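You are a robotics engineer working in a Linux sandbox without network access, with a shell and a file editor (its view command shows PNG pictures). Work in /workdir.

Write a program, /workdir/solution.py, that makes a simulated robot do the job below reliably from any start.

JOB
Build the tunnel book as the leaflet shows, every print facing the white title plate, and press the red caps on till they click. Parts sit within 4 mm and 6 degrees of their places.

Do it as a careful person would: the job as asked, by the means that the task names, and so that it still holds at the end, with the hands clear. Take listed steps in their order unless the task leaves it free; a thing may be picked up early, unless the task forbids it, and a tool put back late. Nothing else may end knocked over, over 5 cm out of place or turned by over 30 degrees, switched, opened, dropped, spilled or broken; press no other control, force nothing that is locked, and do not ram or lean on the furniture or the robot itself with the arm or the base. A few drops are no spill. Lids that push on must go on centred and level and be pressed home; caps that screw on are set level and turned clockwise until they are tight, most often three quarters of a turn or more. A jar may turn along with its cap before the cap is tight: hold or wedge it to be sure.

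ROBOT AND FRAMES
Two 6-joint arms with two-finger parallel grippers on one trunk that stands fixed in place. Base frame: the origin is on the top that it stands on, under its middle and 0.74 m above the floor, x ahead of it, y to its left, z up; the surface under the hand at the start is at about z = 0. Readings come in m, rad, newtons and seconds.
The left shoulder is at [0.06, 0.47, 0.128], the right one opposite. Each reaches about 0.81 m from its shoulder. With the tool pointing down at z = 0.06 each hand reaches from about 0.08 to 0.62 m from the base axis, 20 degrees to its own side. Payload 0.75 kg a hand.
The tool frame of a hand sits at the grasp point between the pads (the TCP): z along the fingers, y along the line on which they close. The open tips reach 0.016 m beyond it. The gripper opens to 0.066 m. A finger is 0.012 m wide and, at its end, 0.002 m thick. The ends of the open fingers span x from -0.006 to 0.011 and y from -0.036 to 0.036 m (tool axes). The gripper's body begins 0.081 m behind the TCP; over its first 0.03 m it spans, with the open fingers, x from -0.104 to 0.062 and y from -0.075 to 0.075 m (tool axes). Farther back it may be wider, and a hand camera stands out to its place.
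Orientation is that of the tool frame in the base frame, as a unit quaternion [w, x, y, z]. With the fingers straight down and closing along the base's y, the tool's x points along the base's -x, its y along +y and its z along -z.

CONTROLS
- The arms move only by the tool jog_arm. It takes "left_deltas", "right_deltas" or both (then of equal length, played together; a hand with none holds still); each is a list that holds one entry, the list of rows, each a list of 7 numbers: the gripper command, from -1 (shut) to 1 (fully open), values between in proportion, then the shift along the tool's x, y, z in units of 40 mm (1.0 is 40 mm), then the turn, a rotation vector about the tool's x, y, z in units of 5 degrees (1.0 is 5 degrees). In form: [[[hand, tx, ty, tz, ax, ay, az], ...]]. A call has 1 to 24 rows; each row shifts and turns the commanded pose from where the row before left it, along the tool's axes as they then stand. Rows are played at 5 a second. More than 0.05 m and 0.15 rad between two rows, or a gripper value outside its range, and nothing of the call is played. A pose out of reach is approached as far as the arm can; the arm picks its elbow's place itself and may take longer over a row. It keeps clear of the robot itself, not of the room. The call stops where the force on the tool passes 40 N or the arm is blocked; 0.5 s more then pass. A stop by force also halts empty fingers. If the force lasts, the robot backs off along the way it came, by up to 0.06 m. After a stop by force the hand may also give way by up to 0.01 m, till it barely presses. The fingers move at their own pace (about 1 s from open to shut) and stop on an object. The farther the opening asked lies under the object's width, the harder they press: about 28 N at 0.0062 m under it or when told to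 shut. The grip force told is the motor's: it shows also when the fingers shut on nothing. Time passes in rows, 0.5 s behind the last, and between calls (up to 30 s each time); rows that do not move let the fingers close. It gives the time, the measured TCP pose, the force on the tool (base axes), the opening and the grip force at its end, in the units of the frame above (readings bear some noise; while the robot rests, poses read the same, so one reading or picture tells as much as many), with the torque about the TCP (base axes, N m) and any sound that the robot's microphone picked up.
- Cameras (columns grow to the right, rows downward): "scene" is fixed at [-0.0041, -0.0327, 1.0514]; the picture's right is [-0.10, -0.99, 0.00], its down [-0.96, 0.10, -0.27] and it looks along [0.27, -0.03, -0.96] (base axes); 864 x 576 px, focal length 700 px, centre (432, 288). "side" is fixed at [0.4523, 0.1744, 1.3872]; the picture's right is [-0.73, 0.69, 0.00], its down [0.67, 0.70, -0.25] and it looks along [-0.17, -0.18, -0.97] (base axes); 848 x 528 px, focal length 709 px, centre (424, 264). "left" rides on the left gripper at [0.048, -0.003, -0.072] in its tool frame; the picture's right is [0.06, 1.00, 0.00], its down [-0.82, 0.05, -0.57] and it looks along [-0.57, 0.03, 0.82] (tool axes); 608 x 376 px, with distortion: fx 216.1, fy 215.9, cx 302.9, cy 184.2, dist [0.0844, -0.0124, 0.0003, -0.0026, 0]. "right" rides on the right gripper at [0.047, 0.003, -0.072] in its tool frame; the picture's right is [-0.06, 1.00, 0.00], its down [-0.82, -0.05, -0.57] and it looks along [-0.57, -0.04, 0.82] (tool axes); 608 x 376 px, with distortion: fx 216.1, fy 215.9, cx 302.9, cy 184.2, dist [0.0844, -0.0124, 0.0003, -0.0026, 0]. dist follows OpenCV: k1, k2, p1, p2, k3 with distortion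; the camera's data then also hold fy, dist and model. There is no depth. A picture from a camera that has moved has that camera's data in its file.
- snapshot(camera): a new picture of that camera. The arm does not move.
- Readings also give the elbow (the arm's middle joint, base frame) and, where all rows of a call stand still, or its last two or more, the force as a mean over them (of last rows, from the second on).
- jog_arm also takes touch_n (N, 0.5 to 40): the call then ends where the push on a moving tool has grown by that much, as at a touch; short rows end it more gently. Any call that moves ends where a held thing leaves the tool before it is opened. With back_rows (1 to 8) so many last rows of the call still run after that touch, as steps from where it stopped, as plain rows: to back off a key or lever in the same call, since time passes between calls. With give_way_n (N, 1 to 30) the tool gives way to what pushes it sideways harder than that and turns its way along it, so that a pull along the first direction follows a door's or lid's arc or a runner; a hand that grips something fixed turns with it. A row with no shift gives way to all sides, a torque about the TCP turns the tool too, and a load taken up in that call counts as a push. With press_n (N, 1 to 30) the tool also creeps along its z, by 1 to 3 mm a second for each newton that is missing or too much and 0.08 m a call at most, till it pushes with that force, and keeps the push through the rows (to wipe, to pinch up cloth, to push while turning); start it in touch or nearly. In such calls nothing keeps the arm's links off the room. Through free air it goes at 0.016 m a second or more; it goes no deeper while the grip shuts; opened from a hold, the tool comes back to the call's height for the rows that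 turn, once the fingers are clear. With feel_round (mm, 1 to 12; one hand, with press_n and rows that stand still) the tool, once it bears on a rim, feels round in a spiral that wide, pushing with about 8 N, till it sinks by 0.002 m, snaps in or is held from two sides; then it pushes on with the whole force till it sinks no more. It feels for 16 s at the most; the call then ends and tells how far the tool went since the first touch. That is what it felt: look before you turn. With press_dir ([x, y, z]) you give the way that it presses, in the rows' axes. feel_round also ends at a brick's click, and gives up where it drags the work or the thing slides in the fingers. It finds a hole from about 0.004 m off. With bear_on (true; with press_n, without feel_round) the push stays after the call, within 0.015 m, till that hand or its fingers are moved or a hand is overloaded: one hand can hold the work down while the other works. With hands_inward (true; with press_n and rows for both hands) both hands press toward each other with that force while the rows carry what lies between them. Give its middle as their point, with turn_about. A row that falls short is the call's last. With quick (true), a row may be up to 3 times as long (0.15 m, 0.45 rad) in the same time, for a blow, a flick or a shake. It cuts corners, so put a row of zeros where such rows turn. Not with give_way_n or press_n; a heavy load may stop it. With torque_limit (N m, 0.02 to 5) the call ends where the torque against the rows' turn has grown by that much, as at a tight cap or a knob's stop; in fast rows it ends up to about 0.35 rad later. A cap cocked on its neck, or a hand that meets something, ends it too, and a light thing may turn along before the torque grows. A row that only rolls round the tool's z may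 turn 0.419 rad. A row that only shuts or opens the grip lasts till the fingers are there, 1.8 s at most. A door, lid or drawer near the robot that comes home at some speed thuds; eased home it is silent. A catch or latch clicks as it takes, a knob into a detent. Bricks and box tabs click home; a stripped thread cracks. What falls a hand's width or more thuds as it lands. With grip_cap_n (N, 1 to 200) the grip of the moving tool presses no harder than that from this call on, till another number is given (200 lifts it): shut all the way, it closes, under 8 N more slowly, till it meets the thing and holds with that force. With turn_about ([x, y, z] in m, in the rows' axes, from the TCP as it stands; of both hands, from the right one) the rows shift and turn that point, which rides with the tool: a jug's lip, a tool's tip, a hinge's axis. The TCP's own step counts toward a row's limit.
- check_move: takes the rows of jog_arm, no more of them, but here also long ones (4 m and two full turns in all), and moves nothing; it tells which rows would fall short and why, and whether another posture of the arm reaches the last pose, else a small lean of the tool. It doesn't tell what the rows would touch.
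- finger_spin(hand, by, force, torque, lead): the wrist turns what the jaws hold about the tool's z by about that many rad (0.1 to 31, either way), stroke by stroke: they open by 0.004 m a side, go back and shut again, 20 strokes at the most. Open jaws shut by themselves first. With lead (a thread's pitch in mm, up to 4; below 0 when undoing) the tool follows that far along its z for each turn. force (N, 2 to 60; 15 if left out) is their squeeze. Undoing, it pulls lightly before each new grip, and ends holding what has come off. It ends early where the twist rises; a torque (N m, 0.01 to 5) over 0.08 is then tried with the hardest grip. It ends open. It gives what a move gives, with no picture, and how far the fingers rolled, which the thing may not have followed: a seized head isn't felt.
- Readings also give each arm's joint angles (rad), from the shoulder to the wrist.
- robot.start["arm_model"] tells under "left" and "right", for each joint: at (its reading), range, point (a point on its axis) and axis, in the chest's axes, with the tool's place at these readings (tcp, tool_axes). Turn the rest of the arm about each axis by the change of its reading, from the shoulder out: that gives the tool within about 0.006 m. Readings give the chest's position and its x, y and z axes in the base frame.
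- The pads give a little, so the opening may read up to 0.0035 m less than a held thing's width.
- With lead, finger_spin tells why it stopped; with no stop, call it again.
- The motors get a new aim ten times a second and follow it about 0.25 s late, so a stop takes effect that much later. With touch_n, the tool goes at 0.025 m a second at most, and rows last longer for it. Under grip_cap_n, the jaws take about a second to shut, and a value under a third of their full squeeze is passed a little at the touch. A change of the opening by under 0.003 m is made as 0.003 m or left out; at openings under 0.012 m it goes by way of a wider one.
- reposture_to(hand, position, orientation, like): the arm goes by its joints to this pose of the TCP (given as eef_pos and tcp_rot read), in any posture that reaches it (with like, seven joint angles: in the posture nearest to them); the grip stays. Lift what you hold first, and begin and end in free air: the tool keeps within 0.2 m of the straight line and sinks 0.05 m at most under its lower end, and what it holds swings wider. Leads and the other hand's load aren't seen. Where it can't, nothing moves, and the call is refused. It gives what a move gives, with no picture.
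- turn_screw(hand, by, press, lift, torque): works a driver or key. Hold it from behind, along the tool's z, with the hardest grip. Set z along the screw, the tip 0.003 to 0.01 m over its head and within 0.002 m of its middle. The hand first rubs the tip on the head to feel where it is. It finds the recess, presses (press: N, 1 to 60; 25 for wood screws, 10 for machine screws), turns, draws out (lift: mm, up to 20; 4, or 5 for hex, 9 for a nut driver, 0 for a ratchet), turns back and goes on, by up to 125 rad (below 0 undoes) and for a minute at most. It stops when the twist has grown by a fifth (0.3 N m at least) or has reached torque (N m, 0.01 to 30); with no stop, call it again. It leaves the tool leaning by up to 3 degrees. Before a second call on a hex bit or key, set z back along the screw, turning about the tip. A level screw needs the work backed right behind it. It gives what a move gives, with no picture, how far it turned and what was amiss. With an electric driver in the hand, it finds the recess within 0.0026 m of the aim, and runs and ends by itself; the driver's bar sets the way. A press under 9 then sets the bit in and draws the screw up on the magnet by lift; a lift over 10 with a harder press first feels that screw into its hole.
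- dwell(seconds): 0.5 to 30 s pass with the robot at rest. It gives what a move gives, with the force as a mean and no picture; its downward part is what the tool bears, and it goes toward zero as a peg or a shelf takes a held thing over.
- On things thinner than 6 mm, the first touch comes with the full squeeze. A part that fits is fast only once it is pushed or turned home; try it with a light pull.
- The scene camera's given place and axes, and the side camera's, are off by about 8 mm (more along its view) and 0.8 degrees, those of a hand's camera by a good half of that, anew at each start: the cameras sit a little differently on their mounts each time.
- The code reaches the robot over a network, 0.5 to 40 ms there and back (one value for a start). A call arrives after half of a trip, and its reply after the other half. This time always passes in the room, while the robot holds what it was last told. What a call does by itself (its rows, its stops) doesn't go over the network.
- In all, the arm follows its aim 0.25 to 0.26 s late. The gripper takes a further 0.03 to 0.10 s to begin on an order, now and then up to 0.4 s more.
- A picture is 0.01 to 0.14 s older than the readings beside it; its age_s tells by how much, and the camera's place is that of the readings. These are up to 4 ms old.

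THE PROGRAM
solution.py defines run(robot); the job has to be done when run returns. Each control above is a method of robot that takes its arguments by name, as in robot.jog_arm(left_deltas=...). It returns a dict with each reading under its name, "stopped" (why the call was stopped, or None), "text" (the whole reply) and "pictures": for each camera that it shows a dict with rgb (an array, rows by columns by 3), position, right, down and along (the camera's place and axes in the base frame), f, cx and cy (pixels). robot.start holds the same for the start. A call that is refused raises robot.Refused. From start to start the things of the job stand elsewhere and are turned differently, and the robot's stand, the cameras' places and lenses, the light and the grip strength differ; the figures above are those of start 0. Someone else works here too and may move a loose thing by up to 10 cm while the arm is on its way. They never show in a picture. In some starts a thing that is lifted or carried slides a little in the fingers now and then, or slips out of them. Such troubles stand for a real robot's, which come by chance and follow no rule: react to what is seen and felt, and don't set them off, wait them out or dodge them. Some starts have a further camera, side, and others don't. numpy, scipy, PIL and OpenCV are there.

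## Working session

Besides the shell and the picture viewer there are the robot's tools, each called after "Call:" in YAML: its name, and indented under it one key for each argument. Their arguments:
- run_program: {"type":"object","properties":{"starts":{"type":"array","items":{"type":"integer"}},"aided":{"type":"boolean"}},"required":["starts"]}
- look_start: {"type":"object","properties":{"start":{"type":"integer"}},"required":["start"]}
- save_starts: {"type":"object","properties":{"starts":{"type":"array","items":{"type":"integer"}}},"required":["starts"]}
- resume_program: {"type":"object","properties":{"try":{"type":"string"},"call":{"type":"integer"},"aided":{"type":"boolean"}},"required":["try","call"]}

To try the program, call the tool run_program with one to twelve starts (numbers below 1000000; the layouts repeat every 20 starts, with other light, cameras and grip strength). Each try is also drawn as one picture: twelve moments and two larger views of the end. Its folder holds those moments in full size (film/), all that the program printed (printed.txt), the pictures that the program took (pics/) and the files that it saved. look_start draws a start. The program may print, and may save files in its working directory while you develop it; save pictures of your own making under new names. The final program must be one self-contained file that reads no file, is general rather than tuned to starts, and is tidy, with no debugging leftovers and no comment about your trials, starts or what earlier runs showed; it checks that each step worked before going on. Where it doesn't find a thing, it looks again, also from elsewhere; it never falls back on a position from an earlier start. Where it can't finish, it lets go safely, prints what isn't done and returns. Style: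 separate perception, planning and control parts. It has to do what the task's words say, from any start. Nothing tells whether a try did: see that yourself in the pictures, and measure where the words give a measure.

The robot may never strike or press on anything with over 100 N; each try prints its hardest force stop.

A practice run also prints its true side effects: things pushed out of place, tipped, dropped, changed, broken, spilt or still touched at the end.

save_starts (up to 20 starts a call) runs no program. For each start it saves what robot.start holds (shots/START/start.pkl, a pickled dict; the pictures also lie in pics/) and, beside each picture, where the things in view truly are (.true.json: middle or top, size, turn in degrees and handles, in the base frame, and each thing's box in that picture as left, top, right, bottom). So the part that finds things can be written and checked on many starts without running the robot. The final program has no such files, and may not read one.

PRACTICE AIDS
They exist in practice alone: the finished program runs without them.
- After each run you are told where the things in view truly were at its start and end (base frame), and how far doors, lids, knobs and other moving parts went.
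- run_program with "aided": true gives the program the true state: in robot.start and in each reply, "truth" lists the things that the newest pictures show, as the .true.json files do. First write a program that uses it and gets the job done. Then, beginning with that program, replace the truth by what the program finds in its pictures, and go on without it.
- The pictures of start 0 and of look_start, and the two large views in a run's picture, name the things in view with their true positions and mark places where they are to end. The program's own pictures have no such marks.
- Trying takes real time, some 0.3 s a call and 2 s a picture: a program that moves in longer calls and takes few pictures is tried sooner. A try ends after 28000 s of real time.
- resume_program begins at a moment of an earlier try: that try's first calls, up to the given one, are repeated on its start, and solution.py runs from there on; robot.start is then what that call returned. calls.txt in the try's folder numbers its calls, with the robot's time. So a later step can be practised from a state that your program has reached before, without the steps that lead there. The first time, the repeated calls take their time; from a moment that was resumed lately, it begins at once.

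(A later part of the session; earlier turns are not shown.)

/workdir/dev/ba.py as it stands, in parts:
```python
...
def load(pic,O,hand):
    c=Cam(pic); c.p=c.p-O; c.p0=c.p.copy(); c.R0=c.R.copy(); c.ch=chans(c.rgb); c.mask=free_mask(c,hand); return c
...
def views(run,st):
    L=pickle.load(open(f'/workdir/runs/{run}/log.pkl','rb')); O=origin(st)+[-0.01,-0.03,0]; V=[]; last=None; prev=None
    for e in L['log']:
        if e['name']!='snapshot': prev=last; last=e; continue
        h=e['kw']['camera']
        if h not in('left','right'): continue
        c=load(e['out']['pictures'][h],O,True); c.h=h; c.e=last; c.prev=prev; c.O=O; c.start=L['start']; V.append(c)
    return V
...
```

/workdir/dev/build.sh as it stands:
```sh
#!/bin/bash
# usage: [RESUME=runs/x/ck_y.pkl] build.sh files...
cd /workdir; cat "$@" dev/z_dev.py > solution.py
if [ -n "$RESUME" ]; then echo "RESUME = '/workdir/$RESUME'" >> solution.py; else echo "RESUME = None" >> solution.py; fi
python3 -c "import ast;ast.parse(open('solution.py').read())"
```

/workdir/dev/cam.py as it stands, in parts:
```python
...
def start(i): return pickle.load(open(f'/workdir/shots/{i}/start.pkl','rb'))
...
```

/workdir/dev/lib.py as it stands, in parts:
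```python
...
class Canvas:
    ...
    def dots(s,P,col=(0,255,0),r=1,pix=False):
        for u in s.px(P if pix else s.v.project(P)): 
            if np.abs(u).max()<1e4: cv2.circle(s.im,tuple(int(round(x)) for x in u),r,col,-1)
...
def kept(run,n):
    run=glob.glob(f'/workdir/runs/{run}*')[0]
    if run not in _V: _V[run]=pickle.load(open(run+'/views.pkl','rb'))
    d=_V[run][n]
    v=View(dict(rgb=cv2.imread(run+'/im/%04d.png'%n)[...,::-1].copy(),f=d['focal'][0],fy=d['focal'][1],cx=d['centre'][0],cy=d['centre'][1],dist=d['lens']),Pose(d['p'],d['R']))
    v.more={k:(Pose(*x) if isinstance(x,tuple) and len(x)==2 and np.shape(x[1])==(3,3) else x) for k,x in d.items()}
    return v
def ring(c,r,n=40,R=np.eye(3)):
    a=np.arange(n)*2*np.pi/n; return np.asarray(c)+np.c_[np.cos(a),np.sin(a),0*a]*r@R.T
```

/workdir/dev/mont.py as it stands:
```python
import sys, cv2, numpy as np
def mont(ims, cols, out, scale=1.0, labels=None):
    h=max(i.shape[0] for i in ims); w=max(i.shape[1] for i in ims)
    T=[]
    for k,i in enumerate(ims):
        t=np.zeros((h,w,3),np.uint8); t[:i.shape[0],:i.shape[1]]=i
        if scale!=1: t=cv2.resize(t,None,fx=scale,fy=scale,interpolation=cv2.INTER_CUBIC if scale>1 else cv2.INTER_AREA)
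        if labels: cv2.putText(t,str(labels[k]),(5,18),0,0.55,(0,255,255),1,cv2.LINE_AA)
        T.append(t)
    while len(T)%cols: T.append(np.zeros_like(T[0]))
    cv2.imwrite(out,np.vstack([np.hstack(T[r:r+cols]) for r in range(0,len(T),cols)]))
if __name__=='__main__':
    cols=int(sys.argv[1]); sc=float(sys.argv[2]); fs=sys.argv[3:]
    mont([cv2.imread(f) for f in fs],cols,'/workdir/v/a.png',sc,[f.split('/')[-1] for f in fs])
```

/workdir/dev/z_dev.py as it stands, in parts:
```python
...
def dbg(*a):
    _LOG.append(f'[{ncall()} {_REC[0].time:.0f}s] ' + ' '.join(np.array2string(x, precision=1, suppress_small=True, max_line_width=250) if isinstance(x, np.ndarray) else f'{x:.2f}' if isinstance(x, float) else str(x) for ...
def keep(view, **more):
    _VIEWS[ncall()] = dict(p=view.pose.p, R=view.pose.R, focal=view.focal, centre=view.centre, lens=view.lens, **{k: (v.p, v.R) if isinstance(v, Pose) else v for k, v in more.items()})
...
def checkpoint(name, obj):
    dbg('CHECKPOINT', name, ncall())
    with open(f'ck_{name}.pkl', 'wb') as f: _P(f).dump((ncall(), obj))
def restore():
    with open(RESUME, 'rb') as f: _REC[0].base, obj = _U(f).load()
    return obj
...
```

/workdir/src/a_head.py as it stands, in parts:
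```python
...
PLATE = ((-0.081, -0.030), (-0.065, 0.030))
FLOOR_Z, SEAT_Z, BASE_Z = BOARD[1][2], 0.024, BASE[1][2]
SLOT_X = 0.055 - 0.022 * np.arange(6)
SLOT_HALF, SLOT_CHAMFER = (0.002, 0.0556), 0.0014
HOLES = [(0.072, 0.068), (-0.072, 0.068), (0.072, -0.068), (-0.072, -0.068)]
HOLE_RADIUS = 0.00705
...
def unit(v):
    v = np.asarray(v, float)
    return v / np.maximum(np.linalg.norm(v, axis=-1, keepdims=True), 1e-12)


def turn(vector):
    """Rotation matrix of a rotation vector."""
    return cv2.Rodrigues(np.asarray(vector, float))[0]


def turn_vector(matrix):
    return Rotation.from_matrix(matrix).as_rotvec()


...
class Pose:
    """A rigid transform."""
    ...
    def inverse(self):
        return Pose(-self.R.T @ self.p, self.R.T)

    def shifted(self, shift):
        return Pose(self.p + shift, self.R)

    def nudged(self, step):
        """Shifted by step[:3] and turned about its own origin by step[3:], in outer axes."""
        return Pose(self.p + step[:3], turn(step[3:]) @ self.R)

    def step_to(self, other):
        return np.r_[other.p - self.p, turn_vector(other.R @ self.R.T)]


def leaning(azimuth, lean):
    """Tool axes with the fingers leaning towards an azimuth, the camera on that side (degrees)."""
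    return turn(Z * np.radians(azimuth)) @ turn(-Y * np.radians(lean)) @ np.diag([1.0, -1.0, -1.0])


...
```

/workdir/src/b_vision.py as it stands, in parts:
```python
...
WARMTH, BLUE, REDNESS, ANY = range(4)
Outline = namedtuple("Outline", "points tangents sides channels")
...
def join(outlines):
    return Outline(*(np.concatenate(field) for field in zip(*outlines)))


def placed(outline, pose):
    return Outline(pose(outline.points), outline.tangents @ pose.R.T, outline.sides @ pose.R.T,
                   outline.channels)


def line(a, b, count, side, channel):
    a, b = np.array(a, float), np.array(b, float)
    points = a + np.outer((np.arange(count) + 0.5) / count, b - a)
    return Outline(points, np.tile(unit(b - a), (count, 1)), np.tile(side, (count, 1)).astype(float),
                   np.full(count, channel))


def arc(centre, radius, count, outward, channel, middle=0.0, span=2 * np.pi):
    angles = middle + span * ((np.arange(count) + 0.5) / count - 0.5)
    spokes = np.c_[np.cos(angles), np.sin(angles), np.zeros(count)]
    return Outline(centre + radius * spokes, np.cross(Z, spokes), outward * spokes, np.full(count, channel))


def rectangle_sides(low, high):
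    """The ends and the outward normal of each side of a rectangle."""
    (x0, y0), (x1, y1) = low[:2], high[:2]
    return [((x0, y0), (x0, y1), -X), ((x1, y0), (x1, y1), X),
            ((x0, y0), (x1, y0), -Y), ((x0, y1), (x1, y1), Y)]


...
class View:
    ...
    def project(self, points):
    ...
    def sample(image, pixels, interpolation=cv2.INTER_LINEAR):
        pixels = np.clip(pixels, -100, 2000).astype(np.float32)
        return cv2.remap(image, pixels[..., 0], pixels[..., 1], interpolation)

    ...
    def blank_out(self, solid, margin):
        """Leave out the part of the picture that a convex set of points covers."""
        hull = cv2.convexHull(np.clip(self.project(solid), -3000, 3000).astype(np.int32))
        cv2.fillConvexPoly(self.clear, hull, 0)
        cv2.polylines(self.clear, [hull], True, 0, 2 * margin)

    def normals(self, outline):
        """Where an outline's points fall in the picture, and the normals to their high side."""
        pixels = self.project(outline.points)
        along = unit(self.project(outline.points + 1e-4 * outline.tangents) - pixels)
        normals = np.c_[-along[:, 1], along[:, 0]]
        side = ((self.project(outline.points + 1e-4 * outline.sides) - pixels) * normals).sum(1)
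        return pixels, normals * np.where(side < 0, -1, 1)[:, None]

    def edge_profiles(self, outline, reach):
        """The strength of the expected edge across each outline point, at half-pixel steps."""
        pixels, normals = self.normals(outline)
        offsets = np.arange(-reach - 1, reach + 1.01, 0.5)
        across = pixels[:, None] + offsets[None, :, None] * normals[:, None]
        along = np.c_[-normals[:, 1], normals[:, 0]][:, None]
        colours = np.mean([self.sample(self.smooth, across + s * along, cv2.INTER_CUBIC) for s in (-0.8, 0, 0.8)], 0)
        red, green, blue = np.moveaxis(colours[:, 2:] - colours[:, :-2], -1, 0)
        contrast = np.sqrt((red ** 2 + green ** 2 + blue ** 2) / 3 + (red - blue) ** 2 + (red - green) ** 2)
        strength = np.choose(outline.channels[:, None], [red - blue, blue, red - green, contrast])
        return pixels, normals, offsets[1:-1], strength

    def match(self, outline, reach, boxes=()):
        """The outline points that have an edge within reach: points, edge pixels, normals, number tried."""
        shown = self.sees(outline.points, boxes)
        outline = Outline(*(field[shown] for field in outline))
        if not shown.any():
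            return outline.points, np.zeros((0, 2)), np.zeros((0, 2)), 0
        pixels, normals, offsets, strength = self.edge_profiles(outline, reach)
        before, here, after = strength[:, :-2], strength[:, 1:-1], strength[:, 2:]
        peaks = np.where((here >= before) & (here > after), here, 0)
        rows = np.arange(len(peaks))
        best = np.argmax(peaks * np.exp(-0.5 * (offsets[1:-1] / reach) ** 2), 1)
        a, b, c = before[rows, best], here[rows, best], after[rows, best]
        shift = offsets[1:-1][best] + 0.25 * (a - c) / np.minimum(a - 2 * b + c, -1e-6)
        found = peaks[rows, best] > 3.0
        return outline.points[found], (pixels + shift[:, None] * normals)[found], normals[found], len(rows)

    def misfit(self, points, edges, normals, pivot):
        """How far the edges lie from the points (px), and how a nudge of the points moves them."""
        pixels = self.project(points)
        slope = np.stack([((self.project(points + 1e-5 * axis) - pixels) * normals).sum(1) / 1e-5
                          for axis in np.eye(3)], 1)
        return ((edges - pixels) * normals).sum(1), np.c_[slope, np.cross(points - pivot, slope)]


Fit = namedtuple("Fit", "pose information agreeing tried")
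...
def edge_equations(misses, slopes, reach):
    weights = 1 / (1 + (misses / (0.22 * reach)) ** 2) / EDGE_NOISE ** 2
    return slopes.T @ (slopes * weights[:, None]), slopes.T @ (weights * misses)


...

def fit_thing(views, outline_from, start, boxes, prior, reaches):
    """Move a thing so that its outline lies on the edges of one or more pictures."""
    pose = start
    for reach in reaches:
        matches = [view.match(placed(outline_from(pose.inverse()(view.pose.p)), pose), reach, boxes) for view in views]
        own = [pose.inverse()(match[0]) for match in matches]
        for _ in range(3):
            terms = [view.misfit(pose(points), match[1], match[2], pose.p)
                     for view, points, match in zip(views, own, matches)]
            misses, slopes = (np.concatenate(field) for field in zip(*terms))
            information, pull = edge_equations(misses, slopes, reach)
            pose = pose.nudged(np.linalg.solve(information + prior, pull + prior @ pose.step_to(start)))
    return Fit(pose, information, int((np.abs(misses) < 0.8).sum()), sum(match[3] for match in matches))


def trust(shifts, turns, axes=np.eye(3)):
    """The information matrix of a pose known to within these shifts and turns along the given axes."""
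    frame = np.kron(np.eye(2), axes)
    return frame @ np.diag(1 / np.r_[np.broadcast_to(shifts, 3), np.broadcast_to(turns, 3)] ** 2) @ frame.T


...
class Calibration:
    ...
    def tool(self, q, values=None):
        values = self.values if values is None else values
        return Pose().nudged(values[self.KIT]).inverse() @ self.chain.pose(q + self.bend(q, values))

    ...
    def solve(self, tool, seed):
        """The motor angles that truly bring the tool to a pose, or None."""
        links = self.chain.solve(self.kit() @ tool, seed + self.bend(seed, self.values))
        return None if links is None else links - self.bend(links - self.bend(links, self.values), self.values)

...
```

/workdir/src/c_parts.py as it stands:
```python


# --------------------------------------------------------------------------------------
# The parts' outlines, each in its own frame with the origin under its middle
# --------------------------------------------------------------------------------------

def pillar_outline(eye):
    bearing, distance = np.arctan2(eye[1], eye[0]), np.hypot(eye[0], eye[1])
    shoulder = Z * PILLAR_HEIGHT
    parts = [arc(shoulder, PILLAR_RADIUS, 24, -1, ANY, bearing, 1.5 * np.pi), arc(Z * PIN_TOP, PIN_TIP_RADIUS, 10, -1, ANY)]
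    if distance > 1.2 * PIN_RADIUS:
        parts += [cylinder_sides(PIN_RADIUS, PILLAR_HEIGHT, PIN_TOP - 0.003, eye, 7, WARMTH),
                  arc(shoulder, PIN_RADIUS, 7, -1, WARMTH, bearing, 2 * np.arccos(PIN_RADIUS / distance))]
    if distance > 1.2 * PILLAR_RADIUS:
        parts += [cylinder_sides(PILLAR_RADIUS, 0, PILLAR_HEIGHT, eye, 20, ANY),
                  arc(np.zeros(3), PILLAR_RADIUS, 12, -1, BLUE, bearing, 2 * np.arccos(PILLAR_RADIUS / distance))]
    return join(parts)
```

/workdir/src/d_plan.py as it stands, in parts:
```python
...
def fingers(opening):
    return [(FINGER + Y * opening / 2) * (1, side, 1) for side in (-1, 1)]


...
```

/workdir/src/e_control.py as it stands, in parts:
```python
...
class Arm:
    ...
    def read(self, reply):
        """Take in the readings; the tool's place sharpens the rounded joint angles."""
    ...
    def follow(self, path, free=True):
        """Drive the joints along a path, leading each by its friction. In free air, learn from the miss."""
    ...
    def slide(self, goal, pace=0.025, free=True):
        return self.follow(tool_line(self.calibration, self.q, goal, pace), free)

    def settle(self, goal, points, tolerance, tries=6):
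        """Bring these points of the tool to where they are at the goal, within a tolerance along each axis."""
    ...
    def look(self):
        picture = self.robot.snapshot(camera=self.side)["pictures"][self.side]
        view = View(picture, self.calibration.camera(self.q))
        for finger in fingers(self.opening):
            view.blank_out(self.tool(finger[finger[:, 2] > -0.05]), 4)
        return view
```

View /workdir/v/a.png

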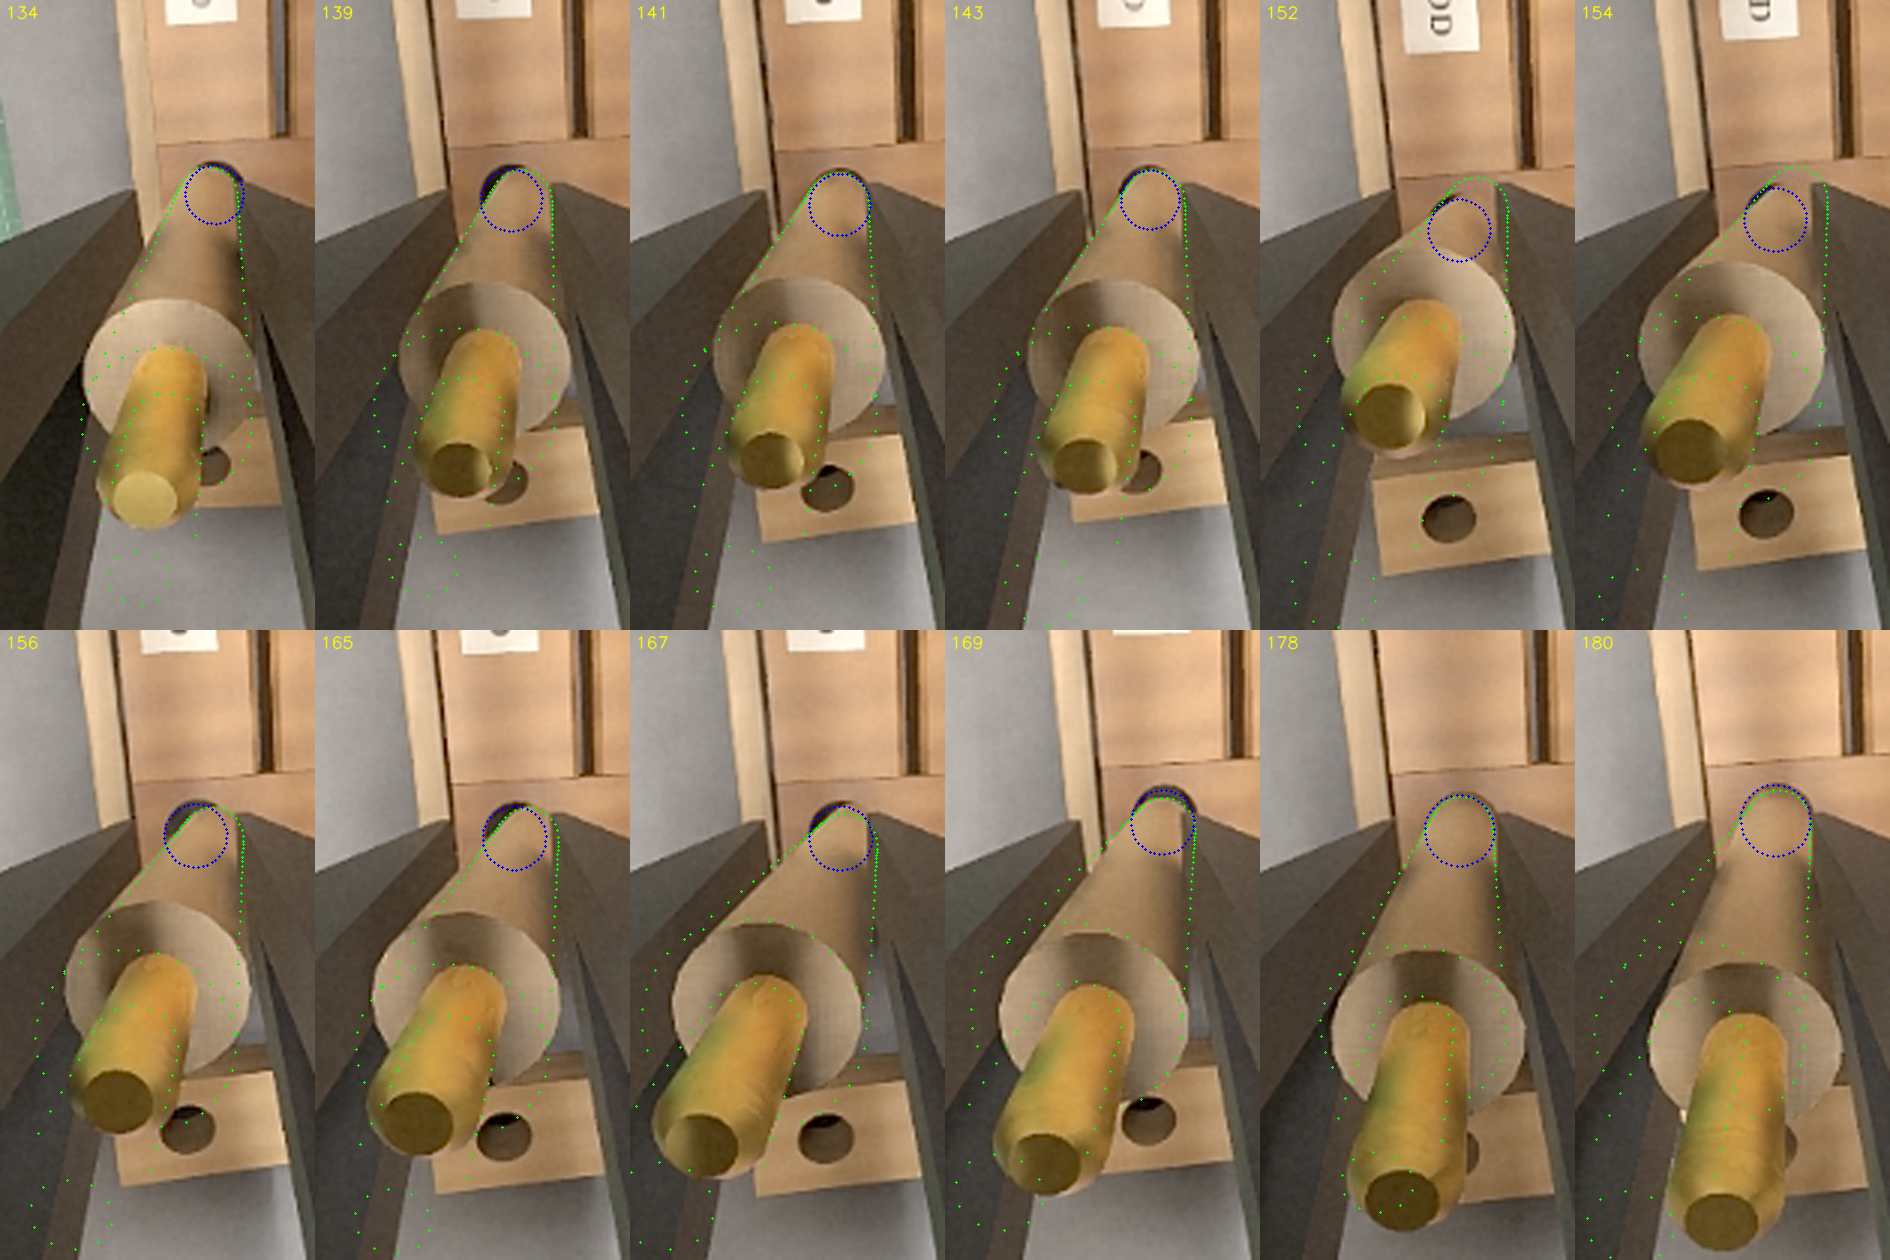

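```bash
cd /workdir; python3 - <<'EOF'
s=open('src/b_vision.py').read()
old=s[s.index("    def normals(self, outline):"):s.index("    def match(self")]
new='''    def normals(self, outline):
        """Where an outline's points fall in the picture, and the normals to their high side."""
        pixels = self.project(outline.points)
        along = unit(self.project(outline.points + 1e-4 * outline.tangents) - pixels)
        normals = along[..., ::-1] * (-1, 1)
        side = ((self.project(outline.points + 1e-4 * outline.sides) - pixels) * normals).sum(-1)
        return pixels, normals * np.where(side < 0, -1, 1)[..., None]

    @staticmethod
    def strength(change, channels):
        """How well a change of colour across an edge suits the edge's channel."""
        red, green, blue = np.moveaxis(change, -1, 0)
        contrast = np.sqrt((red ** 2 + green ** 2 + blue ** 2) / 3 + (red - blue) ** 2 + (red - green) ** 2)
        return np.choose(channels, [red - blue, blue, red - green, contrast])

    def support(self, outline, shifts, rotations, width=1.5):
        """How well the picture bears out an outline at each of many poses, from -1 to 1."""
        points, tangents, sides = (np.einsum("nij,pj->npi", rotations, field) for field in outline[:3])
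        pixels, normals = self.normals(Outline(points + shifts[:, None], tangents, sides, None))
        change = self.sample(self.smooth, pixels + width * normals) - self.sample(self.smooth, pixels - width * normals)
        strength = self.strength(change, outline.channels)
        return (strength / (np.abs(strength) + 25) * self.sample(self.clear, pixels, cv2.INTER_NEAREST)).mean(1)

    def edge_profiles(self, outline, reach):
        """The strength of the expected edge across each outline point, at half-pixel steps."""
        pixels, normals = self.normals(outline)
        offsets = np.arange(-reach - 1, reach + 1.01, 0.5)
        across = pixels[:, None] + offsets[None, :, None] * normals[:, None]
        along = np.c_[-normals[:, 1], normals[:, 0]][:, None]
        colours = np.mean([self.sample(self.smooth, across + s * along, cv2.INTER_CUBIC) for s in (-0.8, 0, 0.8)], 0)
        return pixels, normals, offsets[1:-1], self.strength(colours[:, 2:] - colours[:, :-2], outline.channels[:, None])

'''
s=s.replace(old,new)
old=s[s.index("def fit_thing("):s.index("def trust(")]
new='''def fit_thing(views, outline_from, start, boxes, prior, reaches, pivot=None):
    """Move a thing so that its outline lies on the edges of one or more pictures.

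    The prior tells how far the thing may shift and turn about the pivot, a point of the kit frame.
    """
    first = pose = Pose(start.p if pivot is None else pivot)
    thing = first.inverse() @ start
    for reach in reaches:
        matches = [view.match(placed(outline_from((pose @ thing).inverse()(view.pose.p)), pose @ thing), reach, boxes)
                   for view in views]
        own = [pose.inverse()(match[0]) for match in matches]
        for _ in range(3):
            terms = [view.misfit(pose(points), match[1], match[2], pose.p)
                     for view, points, match in zip(views, own, matches)]
            misses, slopes = (np.concatenate(field) for field in zip(*terms))
            information, pull = edge_equations(misses, slopes, reach)
            pose = pose.nudged(np.linalg.solve(information + prior, pull + prior @ pose.step_to(first)))
    return Fit(pose @ thing, information, int((np.abs(misses) < 0.8).sum()), sum(match[3] for match in matches))


def search_thing(views, outline_from, start, frame, ranges, count=3):
    """The best of many poses of a thing: shifted along and turned about a frame's axes by the six ranges."""
    steps = np.stack(np.meshgrid(*ranges, indexing="ij"), -1).reshape(-1, 6)
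    turns = Rotation.from_rotvec(steps[:, 3:] @ frame.R.T).as_matrix()
    shifts, rotations = frame.p + steps[:, :3] @ frame.R.T + turns @ (start.p - frame.p), turns @ start.R
    scores = np.zeros(len(steps))
    for view in views:
        outline = outline_from(start.inverse()(view.pose.p))
        for part in np.array_split(np.arange(len(steps)), len(steps) // 2000 + 1):
            scores[part] += view.support(outline, shifts[part], rotations[part])
    return [Pose(shifts[k], rotations[k]) for k in np.argsort(-scores)[:count]]


def spread(reach, step):
    count = int(round(reach / step))
    return np.arange(-count, count + 1) * step


'''
s=s.replace(old,new)
open('src/b_vision.py','w').write(s)
EOF
cat >> src/c_parts.py <<'EOF'


def base_outline(eye, slots, holes):
    parts = [arc(np.r_[hole, BASE_Z], HOLE_RADIUS, 20, 1, WARMTH) for hole in holes]
    parts += [line((*a, BASE_Z), (*b, BASE_Z), 5, -normal, BLUE) for a, b, normal in rectangle_sides(*PLATE)]
    for x in slots:
        for s in (-1, 1):
            lip = np.array([x + s * SLOT_HALF[0], 0, BASE_Z - SLOT_CHAMFER])
            parts.append(line(lip - 0.052 * Y, lip + 0.052 * Y, 8, s * X, WARMTH))
    return join(parts)


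def see_in_hand(view, tool, outline_from, held, ranges):
    """Where a gripped part is: it may have slid along the pads and turned between them."""
    prior = trust((0.003, 0.0005, 0.003), (0.01, 0.1, 0.01), tool.R)
    along, deep, pivot = ranges
    starts = [tool @ held] + search_thing([view], outline_from, tool @ held, tool, (along, 0, deep, 0, pivot, 0))
    fits = [fit_thing([view], outline_from, start, [], prior, (4, 3, 2, 1.5), tool.p) for start in starts]
    return max(fits, key=lambda fit: fit.agreeing)
EOF
cat > dev/t1.py <<'EOF'
from lib import *
ims=[]
foot=Pose((-0.08,-0.15,0.018)); g=kept('011',119).more['tool']; held=g.inverse()@foot; held.p[1]=0; held.R=leaning(90,15).T
V=pickle.load(open('/workdir/runs/012_start1/views.pkl','rb')); N=sorted(V)[:12]
for n in N:
    v=kept('012',n); T=v.more['tool']
    for f in fingers(0.0125): v.blank_out(T(f[f[:,2]>-0.05]),1)
    t0=time.time()
    fit=see_in_hand(v,T,pillar_outline,held,(spread(0.006,0.0007),spread(0.009,0.0015),spread(0.12,0.02)))
    P=fit.pose; held=T.inverse()@P
    print(n,fit.agreeing,fit.tried,(P.p-[-0.072,-0.068,0])*1e3,np.degrees(turn_vector(P.R)),held.p*1e3,time.time()-t0)
    c=Canvas(v,3,(230,80,335,290),0.7)
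    o=placed(pillar_outline(P.inverse()(v.pose.p)),P)
    c.dots(o.points,(0,255,0),1); c.dots(ring((-0.072,-0.068,0.042),0.0073),(255,0,0))
    ims.append(c.im)
mont(ims,6,'/workdir/v/a.png',1,N)
EOF
cd dev; python3 t1.py
```

```text
134 46 49 [-1.34  1.05 51.23] [-1.14  0.37  0.15] [-23.71  -0.45  82.65] 0.2198643684387207
139 42 49 [ 2.46  0.05 41.7 ] [-2.77 -7.67 -0.26] [-24.72  -0.76  83.42] 0.18239665031433105
141 45 49 [-0.21  0.19 40.02] [-3.15 -8.02 -0.23] [-25.43  -0.49  83.02] 0.169769287109375
143 43 51 [-0.06  1.01 48.94] [-2.88 -8.11  0.04] [-24.9   -0.47  83.08] 0.17615771293640137
152 40 49 [ 1.91  0.87 42.14] [-4.42 -7.34 -0.79] [-29.28  -0.89  78.4 ] 0.17054200172424316
154 38 45 [ 2.32  0.64 42.16] [-2.85 -8.63 -0.46] [-26.56   0.07  77.84] 0.16681694984436035
156 39 46 [ 3.54 -0.76 42.84] [-2.08 -8.67 -0.47] [-24.93   0.43  78.79] 0.16298389434814453
165 39 44 [ 3.38 -0.38 42.02] [-0.73 -7.97 -0.09] [-24.55   1.08  77.71] 0.16688895225524902
167 26 46 [ 0.95 -1.06 43.27] [-1.78 -8.73  0.11] [-24.5    1.45  75.03] 0.1659560203552246
169 37 44 [-0.36 -1.14 43.08] [ 0.56 -8.05  0.31] [-22.15   1.83  78.2 ] 0.1607069969177246
178 29 45 [ 1.56 -0.83 29.27] [ 0.72 -5.54 -0.18] [-21.55  -1.1   77.78] 0.1783738136291504
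180 32 60 [ 2.08  4.03 21.25] [ 7.23 -5.37  0.02] [-17.34  -1.14  87.55] 0.1756749153137207
```

```bash
cd /workdir; cat > dev/x3.py <<'EOF'

def in_hand(R, held, wide=False):
    v = R.look(); T = R.tool
    held = Pose(held.p * (1, 0, 1), held.R)
    axis = unit(held.R[:, 2] * (1, 0, 1)); side = np.cross(axis, leaning(90, 15).T[:, 0])
    held.R = np.c_[np.cross(side, axis), side, axis]
    fit = see_in_hand(v, T, pillar_outline, held, (spread(0.005, 0.0007), spread(0.006, 0.0015), spread(0.1, 0.02)))
    keep(v, tool=T, part=fit.pose)
    return T.inverse() @ fit.pose, fit.pose, fit, v

def run(robot):
    L, R = restore()
    held = R.tool.inverse() @ Pose((-0.073, -0.067, 0.042), turn(X * -0.03))
    s = -1
    R.slide(R.tool.shifted(Z * 0.015), 0.005, False)
    base = Pose()
    for ex, ey in ((0, 0), (0, 1.5), (0, -1.5), (1.5, 0), (-1.5, 0), (1.5, 1.5), (-1.5, -1.5), (0, 2.5), (0, -2.5), (0, 0)):
        R.slide(Pose(np.r_[HOLES[3], 0.06] + (0, -0.012, 0)) @ held.inverse(), 0.01)
        held, P, fit, v = in_hand(R, held)
        v.blank_out(P(np.concatenate([arc(Z * z, 0.007, 12, 1, 0).points for z in (0, 0.12)])), 2)
        bf = fit_thing([v], lambda e: base_outline(e, SLOT_X[3:], [HOLES[3]]), Pose(), [], trust((0.0015, 0.0015, 0.0005), (0.002, 0.002, 0.008)), (4, 3, 2, 1.5))
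        hole = bf.pose(np.r_[HOLES[3], BASE_Z]) - Z * BASE_Z
        e = np.array([ex, ey, 0]) * 1e-3
        at = lambda x, z, tilt: Pose(hole + e + (s * x * 1e-3, 0, z * 1e-3), turn(Y * s * np.radians(tilt))) @ held.inverse()
        R.slide(at(-2.5, 48, 8), 0.01)
        R.settle(at(-2.5, 46, 8), held([(0, 0, 0)]), (0.0008, 0.0008, 0.0012))
        dbg('TRIAL', ex, ey, 'held', held.p * 1e3, np.degrees(turn_vector(held.R @ leaning(90, 15))), fit.agreeing, fit.tried, 'hole', hole * 1e3, bf.agreeing, bf.tried)
        for k, group in enumerate(([(-2.5, 43, 8), (-2.5, 41, 8), (-2, 40, 8)], [(-1, 39.5, 8), (0, 39, 8), (1, 38.5, 8), (2, 38, 8), (2.5, 37, 8)], [(1.5, 36, 6), (0.5, 35, 4), (0, 34, 2), (0, 33, 0)])):
            path = [R.calibration.solve(at(*w), R.q) for w in group]
            R.follow(path, False)
            h2, P, fit, v = in_hand(R, held)
            dbg('   foot', (P.p - hole) * 1e3, 'blind', ((R.tool @ held).p - hole) * 1e3, 'tilt', np.degrees(turn_vector(P.R)), fit.agreeing, R.force)
            if k == 1 and P.p[2] > 0.0412: break
        held = h2
        R.slide(Pose((P.p[0], P.p[1], 0.05), P.R) @ held.inverse(), 0.004, False)
    checkpoint('pillars', (L, R))
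EOF
RESUME=runs/011_start1/ck_pillars.pkl dev/build.sh src/a_head.py src/b_vision.py src/c_parts.py src/d_plan.py src/e_control.py dev/xc.py dev/x3.py; echo 'cd /workdir; d=$(ls -d runs/* | tail -1); echo $d; cat $d/dbg.txt' > dev/last.sh; chmod +x dev/last.sh
```

```text
(no output)
```

Call:
resume_program:
  try: "011_start1"
  call: 132
  aided: true

```text
start 1: the program ran to its end; ended at 234 s after 105 calls; force stops 0; side effects: tunnel pillar0 is still touched; picture: runs/013_start1/film.png
truly, at the start (base frame, m): black scene card middle [0.325, 0.25, 0.071], turned -90.0 degrees; green scene card middle [0.445, 0.25, 0.071], turned -90.0 degrees; teal scene card middle [0.245, 0.25, 0.071], turned -90.0 degrees; blue scene card middle [0.365, 0.25, 0.071], turned -90.0 degrees; purple scene card middle [0.285, 0.25, 0.071], turned -90.0 degrees; orange scene card middle [0.405, 0.25, 0.071], turned -90.0 degrees; pillar middle [0.255, -0.13, 0.08], turned 90.0 degrees; pillar middle [0.315, -0.13, 0.08], turned 90.0 degrees; pillar middle [0.375, -0.13, 0.08], turned 90.0 degrees; pillar middle [0.435, -0.13, 0.08], turned 90.0 degrees; top rail middle [0.345, -0.253, 0.023], turned -105.0 degrees; top rail middle [0.418, -0.335, 0.023], turned 98.0 degrees; red end cap middle [0.166, -0.232, 0.009], turned 78.0 degrees; red end cap middle [0.315, -0.192, 0.027], turned 90.0 degrees; red end cap middle [0.479, -0.182, 0.027], turned -34.0 degrees; red end cap middle [0.479, -0.038, 0.027], turned -51.0 degrees
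truly, at the end (base frame, m): black scene card middle [0.325, 0.25, 0.071], turned -90.0 degrees; green scene card middle [0.445, 0.25, 0.071], turned -90.0 degrees; teal scene card middle [0.245, 0.25, 0.071], turned -90.0 degrees; blue scene card middle [0.365, 0.25, 0.071], turned -90.0 degrees; purple scene card middle [0.368, 0.019, 0.077], turned -90.0 degrees; orange scene card middle [0.392, 0.019, 0.077], turned -90.0 degrees; pillar middle [0.262, -0.047, 0.11], turned 93.0 degrees; pillar middle [0.315, -0.13, 0.08], turned 90.0 degrees; pillar middle [0.375, -0.13, 0.08], turned 90.0 degrees; pillar middle [0.435, -0.13, 0.08], turned 90.0 degrees; top rail middle [0.345, -0.253, 0.023], turned -105.0 degrees; top rail middle [0.418, -0.335, 0.023], turned 98.0 degrees; red end cap middle [0.166, -0.232, 0.009], turned 78.0 degrees; red end cap middle [0.315, -0.192, 0.027], turned 90.0 degrees; red end cap middle [0.479, -0.182, 0.027], turned -34.0 degrees; red end cap middle [0.479, -0.038, 0.027], turned -51.0 degrees
```

```bash
/workdir/dev/last.sh
```

```text
runs/013_start1
[138 144s] TRIAL 0 0 held [-23.5  -0.9  83.7] [ 0.4 -1.6  0.1] 29 44 hole [-71.7 -67.2   0.1] 51 51
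[140 145s]    foot [ 2.9  0.4 42.2] blind [ 3.1  1.  41.8] tilt [-0.3 -8.1  0.1] 33 [0.1 0.3 5.8]
[142 147s]    foot [ 1.5 -0.1 41.7] blind [ 1.3  0.7 41.4] tilt [-0.5 -8.6  0.1] 33 [ 7.1 12.5  2.1]
[149 154s] TRIAL 0 1.50 held [-23.7  -0.8  83.5] [ 0.4 -1.9  0.1] 31 44 hole [-71.5 -67.    0.1] 52 52
[151 155s]    foot [ 3.5  0.4 42. ] blind [ 3.3  1.9 41.7] tilt [-0.8 -8.1 -0.1] 32 [-3.7 -9.1  2.6]
[153 157s]    foot [ 5.1  4.5 42.8] blind [ 1.5  3.  41.9] tilt [  0.8 -10.4  -0.1] 35 [ 7.6 12.9  1.7]
[158 162s] TRIAL 0 -1.50 held [-23.5   1.5  86.7] [-0.8 -1.4 -0.2] 24 47 hole [-71.6 -67.    0.1] 52 52
[160 164s]    foot [ 0.1 -4.4 43.7] blind [ 2.2 -1.1 41.2] tilt [-2.1 -7.  -0.2] 40 [1.6 0.4 4.8]
[162 165s]    foot [-2.6 -5.1 42.9] blind [-0.4 -1.4 40.5] tilt [-2.2 -7.5 -0.3] 40 [ 7.7 13.3  2.5]
[167 170s] TRIAL 1.50 0 held [-25.8  -0.   83.1] [-0.  -3.6 -0. ] 34 44 hole [-72.1 -67.1   0.1] 57 57
[169 172s]    foot [ 2.7  0.  41.8] blind [ 3.4  0.9 41.6] tilt [-0.4 -7.8  0.1] 37 [ 1.2 -1.4  5. ]
[171 174s]    foot [ 1.6 -0.2 42. ] blind [ 2.1  1.6 41.6] tilt [-0.5 -8.2 -0.2] 35 [ 7.7 12.   2.4]
[175 178s] TRIAL -1.50 0 held [-26.9  -0.3  82.7] [ 0.  -4.5  0. ] 36 42 hole [-71.7 -66.8   0.2] 58 58
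[177 180s]    foot [-0.4 -0.7 40.7] blind [-0.2  0.1 40.2] tilt [-0.8 -7.9 -0.2] 37 [2.2 0.9 4.6]
[179 181s]    foot [-0.2 -0.7 39.5] blind [-0.5 -0.3 39.2] tilt [ 0.1 -8.5 -0.3] 38 [ 8.6 12.4  1.6]
[181 183s]    foot [-1.4 -1.3 34.8] blind [-1.3 -0.4 34.2] tilt [-0.4 -0.3 -0.2] 37 [ -5.9 -10.7  -2.6]
[188 190s] TRIAL 1.50 1.50 held [-25.7   0.4  82.9] [-0.4 -3.5 -0.1] 38 43 hole [-72.2 -66.9   0.2] 56 56
[190 191s]    foot [ 4.3  1.1 42.6] blind [ 4.7  2.4 42.4] tilt [-0.7 -7.9 -0.1] 31 [1.8 2.3 8.6]
[192 193s]    foot [ 1.6 -0.  41.9] blind [ 2.   2.8 41.5] tilt [-1.5 -8.5 -0.1] 34 [ 8.1 11.7  3. ]
[197 198s] TRIAL -1.50 -1.50 held [-27.3   0.5  81.2] [-0.5 -5.3 -0.2] 34 41 hole [-72.1 -67.    0.2] 58 58
[199 199s]    foot [ 0.3 -1.  41.1] blind [ 0.4 -0.7 41.9] tilt [ 0.2 -7.8 -0.3] 34 [0.3 0.4 5.1]
[201 201s]    foot [-0.2 -0.5 38.6] blind [-0.2 -1.9 38.9] tilt [ 1.1 -8.3  0.1] 35 [ 8.1 13.8 -0.8]
[203 203s]    foot [-1.7 -1.  34. ] blind [-0.8 -1.4 34.6] tilt [0.8 0.5 0.1] 38 [ -6.6 -11.   -1.7]
[209 209s] TRIAL 0 2.50 held [-25.9   0.4  82.6] [-0.4 -3.8 -0.1] 35 43 hole [-72.5 -66.9   0.1] 56 56
[211 210s]    foot [ 4.6  4.4 43.5] blind [ 3.4  4.9 43. ] tilt [-0.1 -8.7 -0. ] 34 [1.  0.8 9.6]
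[213 212s]    foot [ 0.5  0.3 42.5] blind [ 1.5  2.8 42.5] tilt [-1.5 -7.8 -0. ] 35 [ 6.1 11.2  3.3]
[221 219s] TRIAL 0 -2.50 held [-27.6  -0.5  81.6] [ 0.2 -5.3  0. ] 34 41 hole [-72.4 -67.    0.2] 58 58
[223 221s]    foot [ 2.8 -1.2 41.7] blind [ 3.  -1.2 42.3] tilt [ 0.3 -8.4  0.1] 37 [-0.9 -5.3  4.5]
[225 222s]    foot [ 1.5 -1.  41.4] blind [ 1.6 -0.8 41.8] tilt [ 0.6 -8.7  0.1] 37 [ 7.1 11.7  3. ]
[230 228s] TRIAL 0 0 held [-27.2  -0.5  81.6] [ 0.2 -5.   0.1] 34 42 hole [-72.6 -66.9   0.2] 58 58
[232 229s]    foot [ 2.4  0.  41.7] blind [ 2.7  2.2 42.1] tilt [-1.2 -8.  -0.1] 36 [1.1 2.5 8.5]
[234 231s]    foot [-0.1 -0.6 40. ] blind [-0.2  1.3 40.1] tilt [-1.  -8.6  0.1] 40 [ 6.2 12.2  1.9]
[236 233s]    foot [-0.1 -1.3 33.9] blind [ 0.4 -0.1 34. ] tilt [-0.6  0.1  0.1] 37 [ -6.1 -10.1  -2. ]
[237 234s] CHECKPOINT pillars 237
```

```bash
cd /workdir; cat > dev/t1.py <<'EOF'
from lib import *
ims=[]
V=pickle.load(open('/workdir/runs/013_start1/views.pkl','rb')); N=sorted(V)[:8]
for n in N:
    v=kept('013',n); P=v.more['part']; T=v.more['tool']
    for f in fingers(0.0122): v.blank_out(T(f[f[:,2]>-0.05]),4)
    c=Canvas(v,5,(240,110,335,275),0.7)
    o=placed(pillar_outline(P.inverse()(v.pose.p)),P)
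    c.dots(o.points,(0,255,0),1); m=v.match(o,1.5); c.dots(m[1],(0,0,255),1,pix=True)
    cs,_=cv2.findContours(v.clear,cv2.RETR_LIST,cv2.CHAIN_APPROX_NONE)
    for k in cs: c.dots(k[::2,0],(255,0,0),1,pix=True)
    ims.append(c.im)
mont(ims,4,'/workdir/v/a.png',1,N)
EOF
cd dev; python3 t1.py
```

```text
(no output)
```

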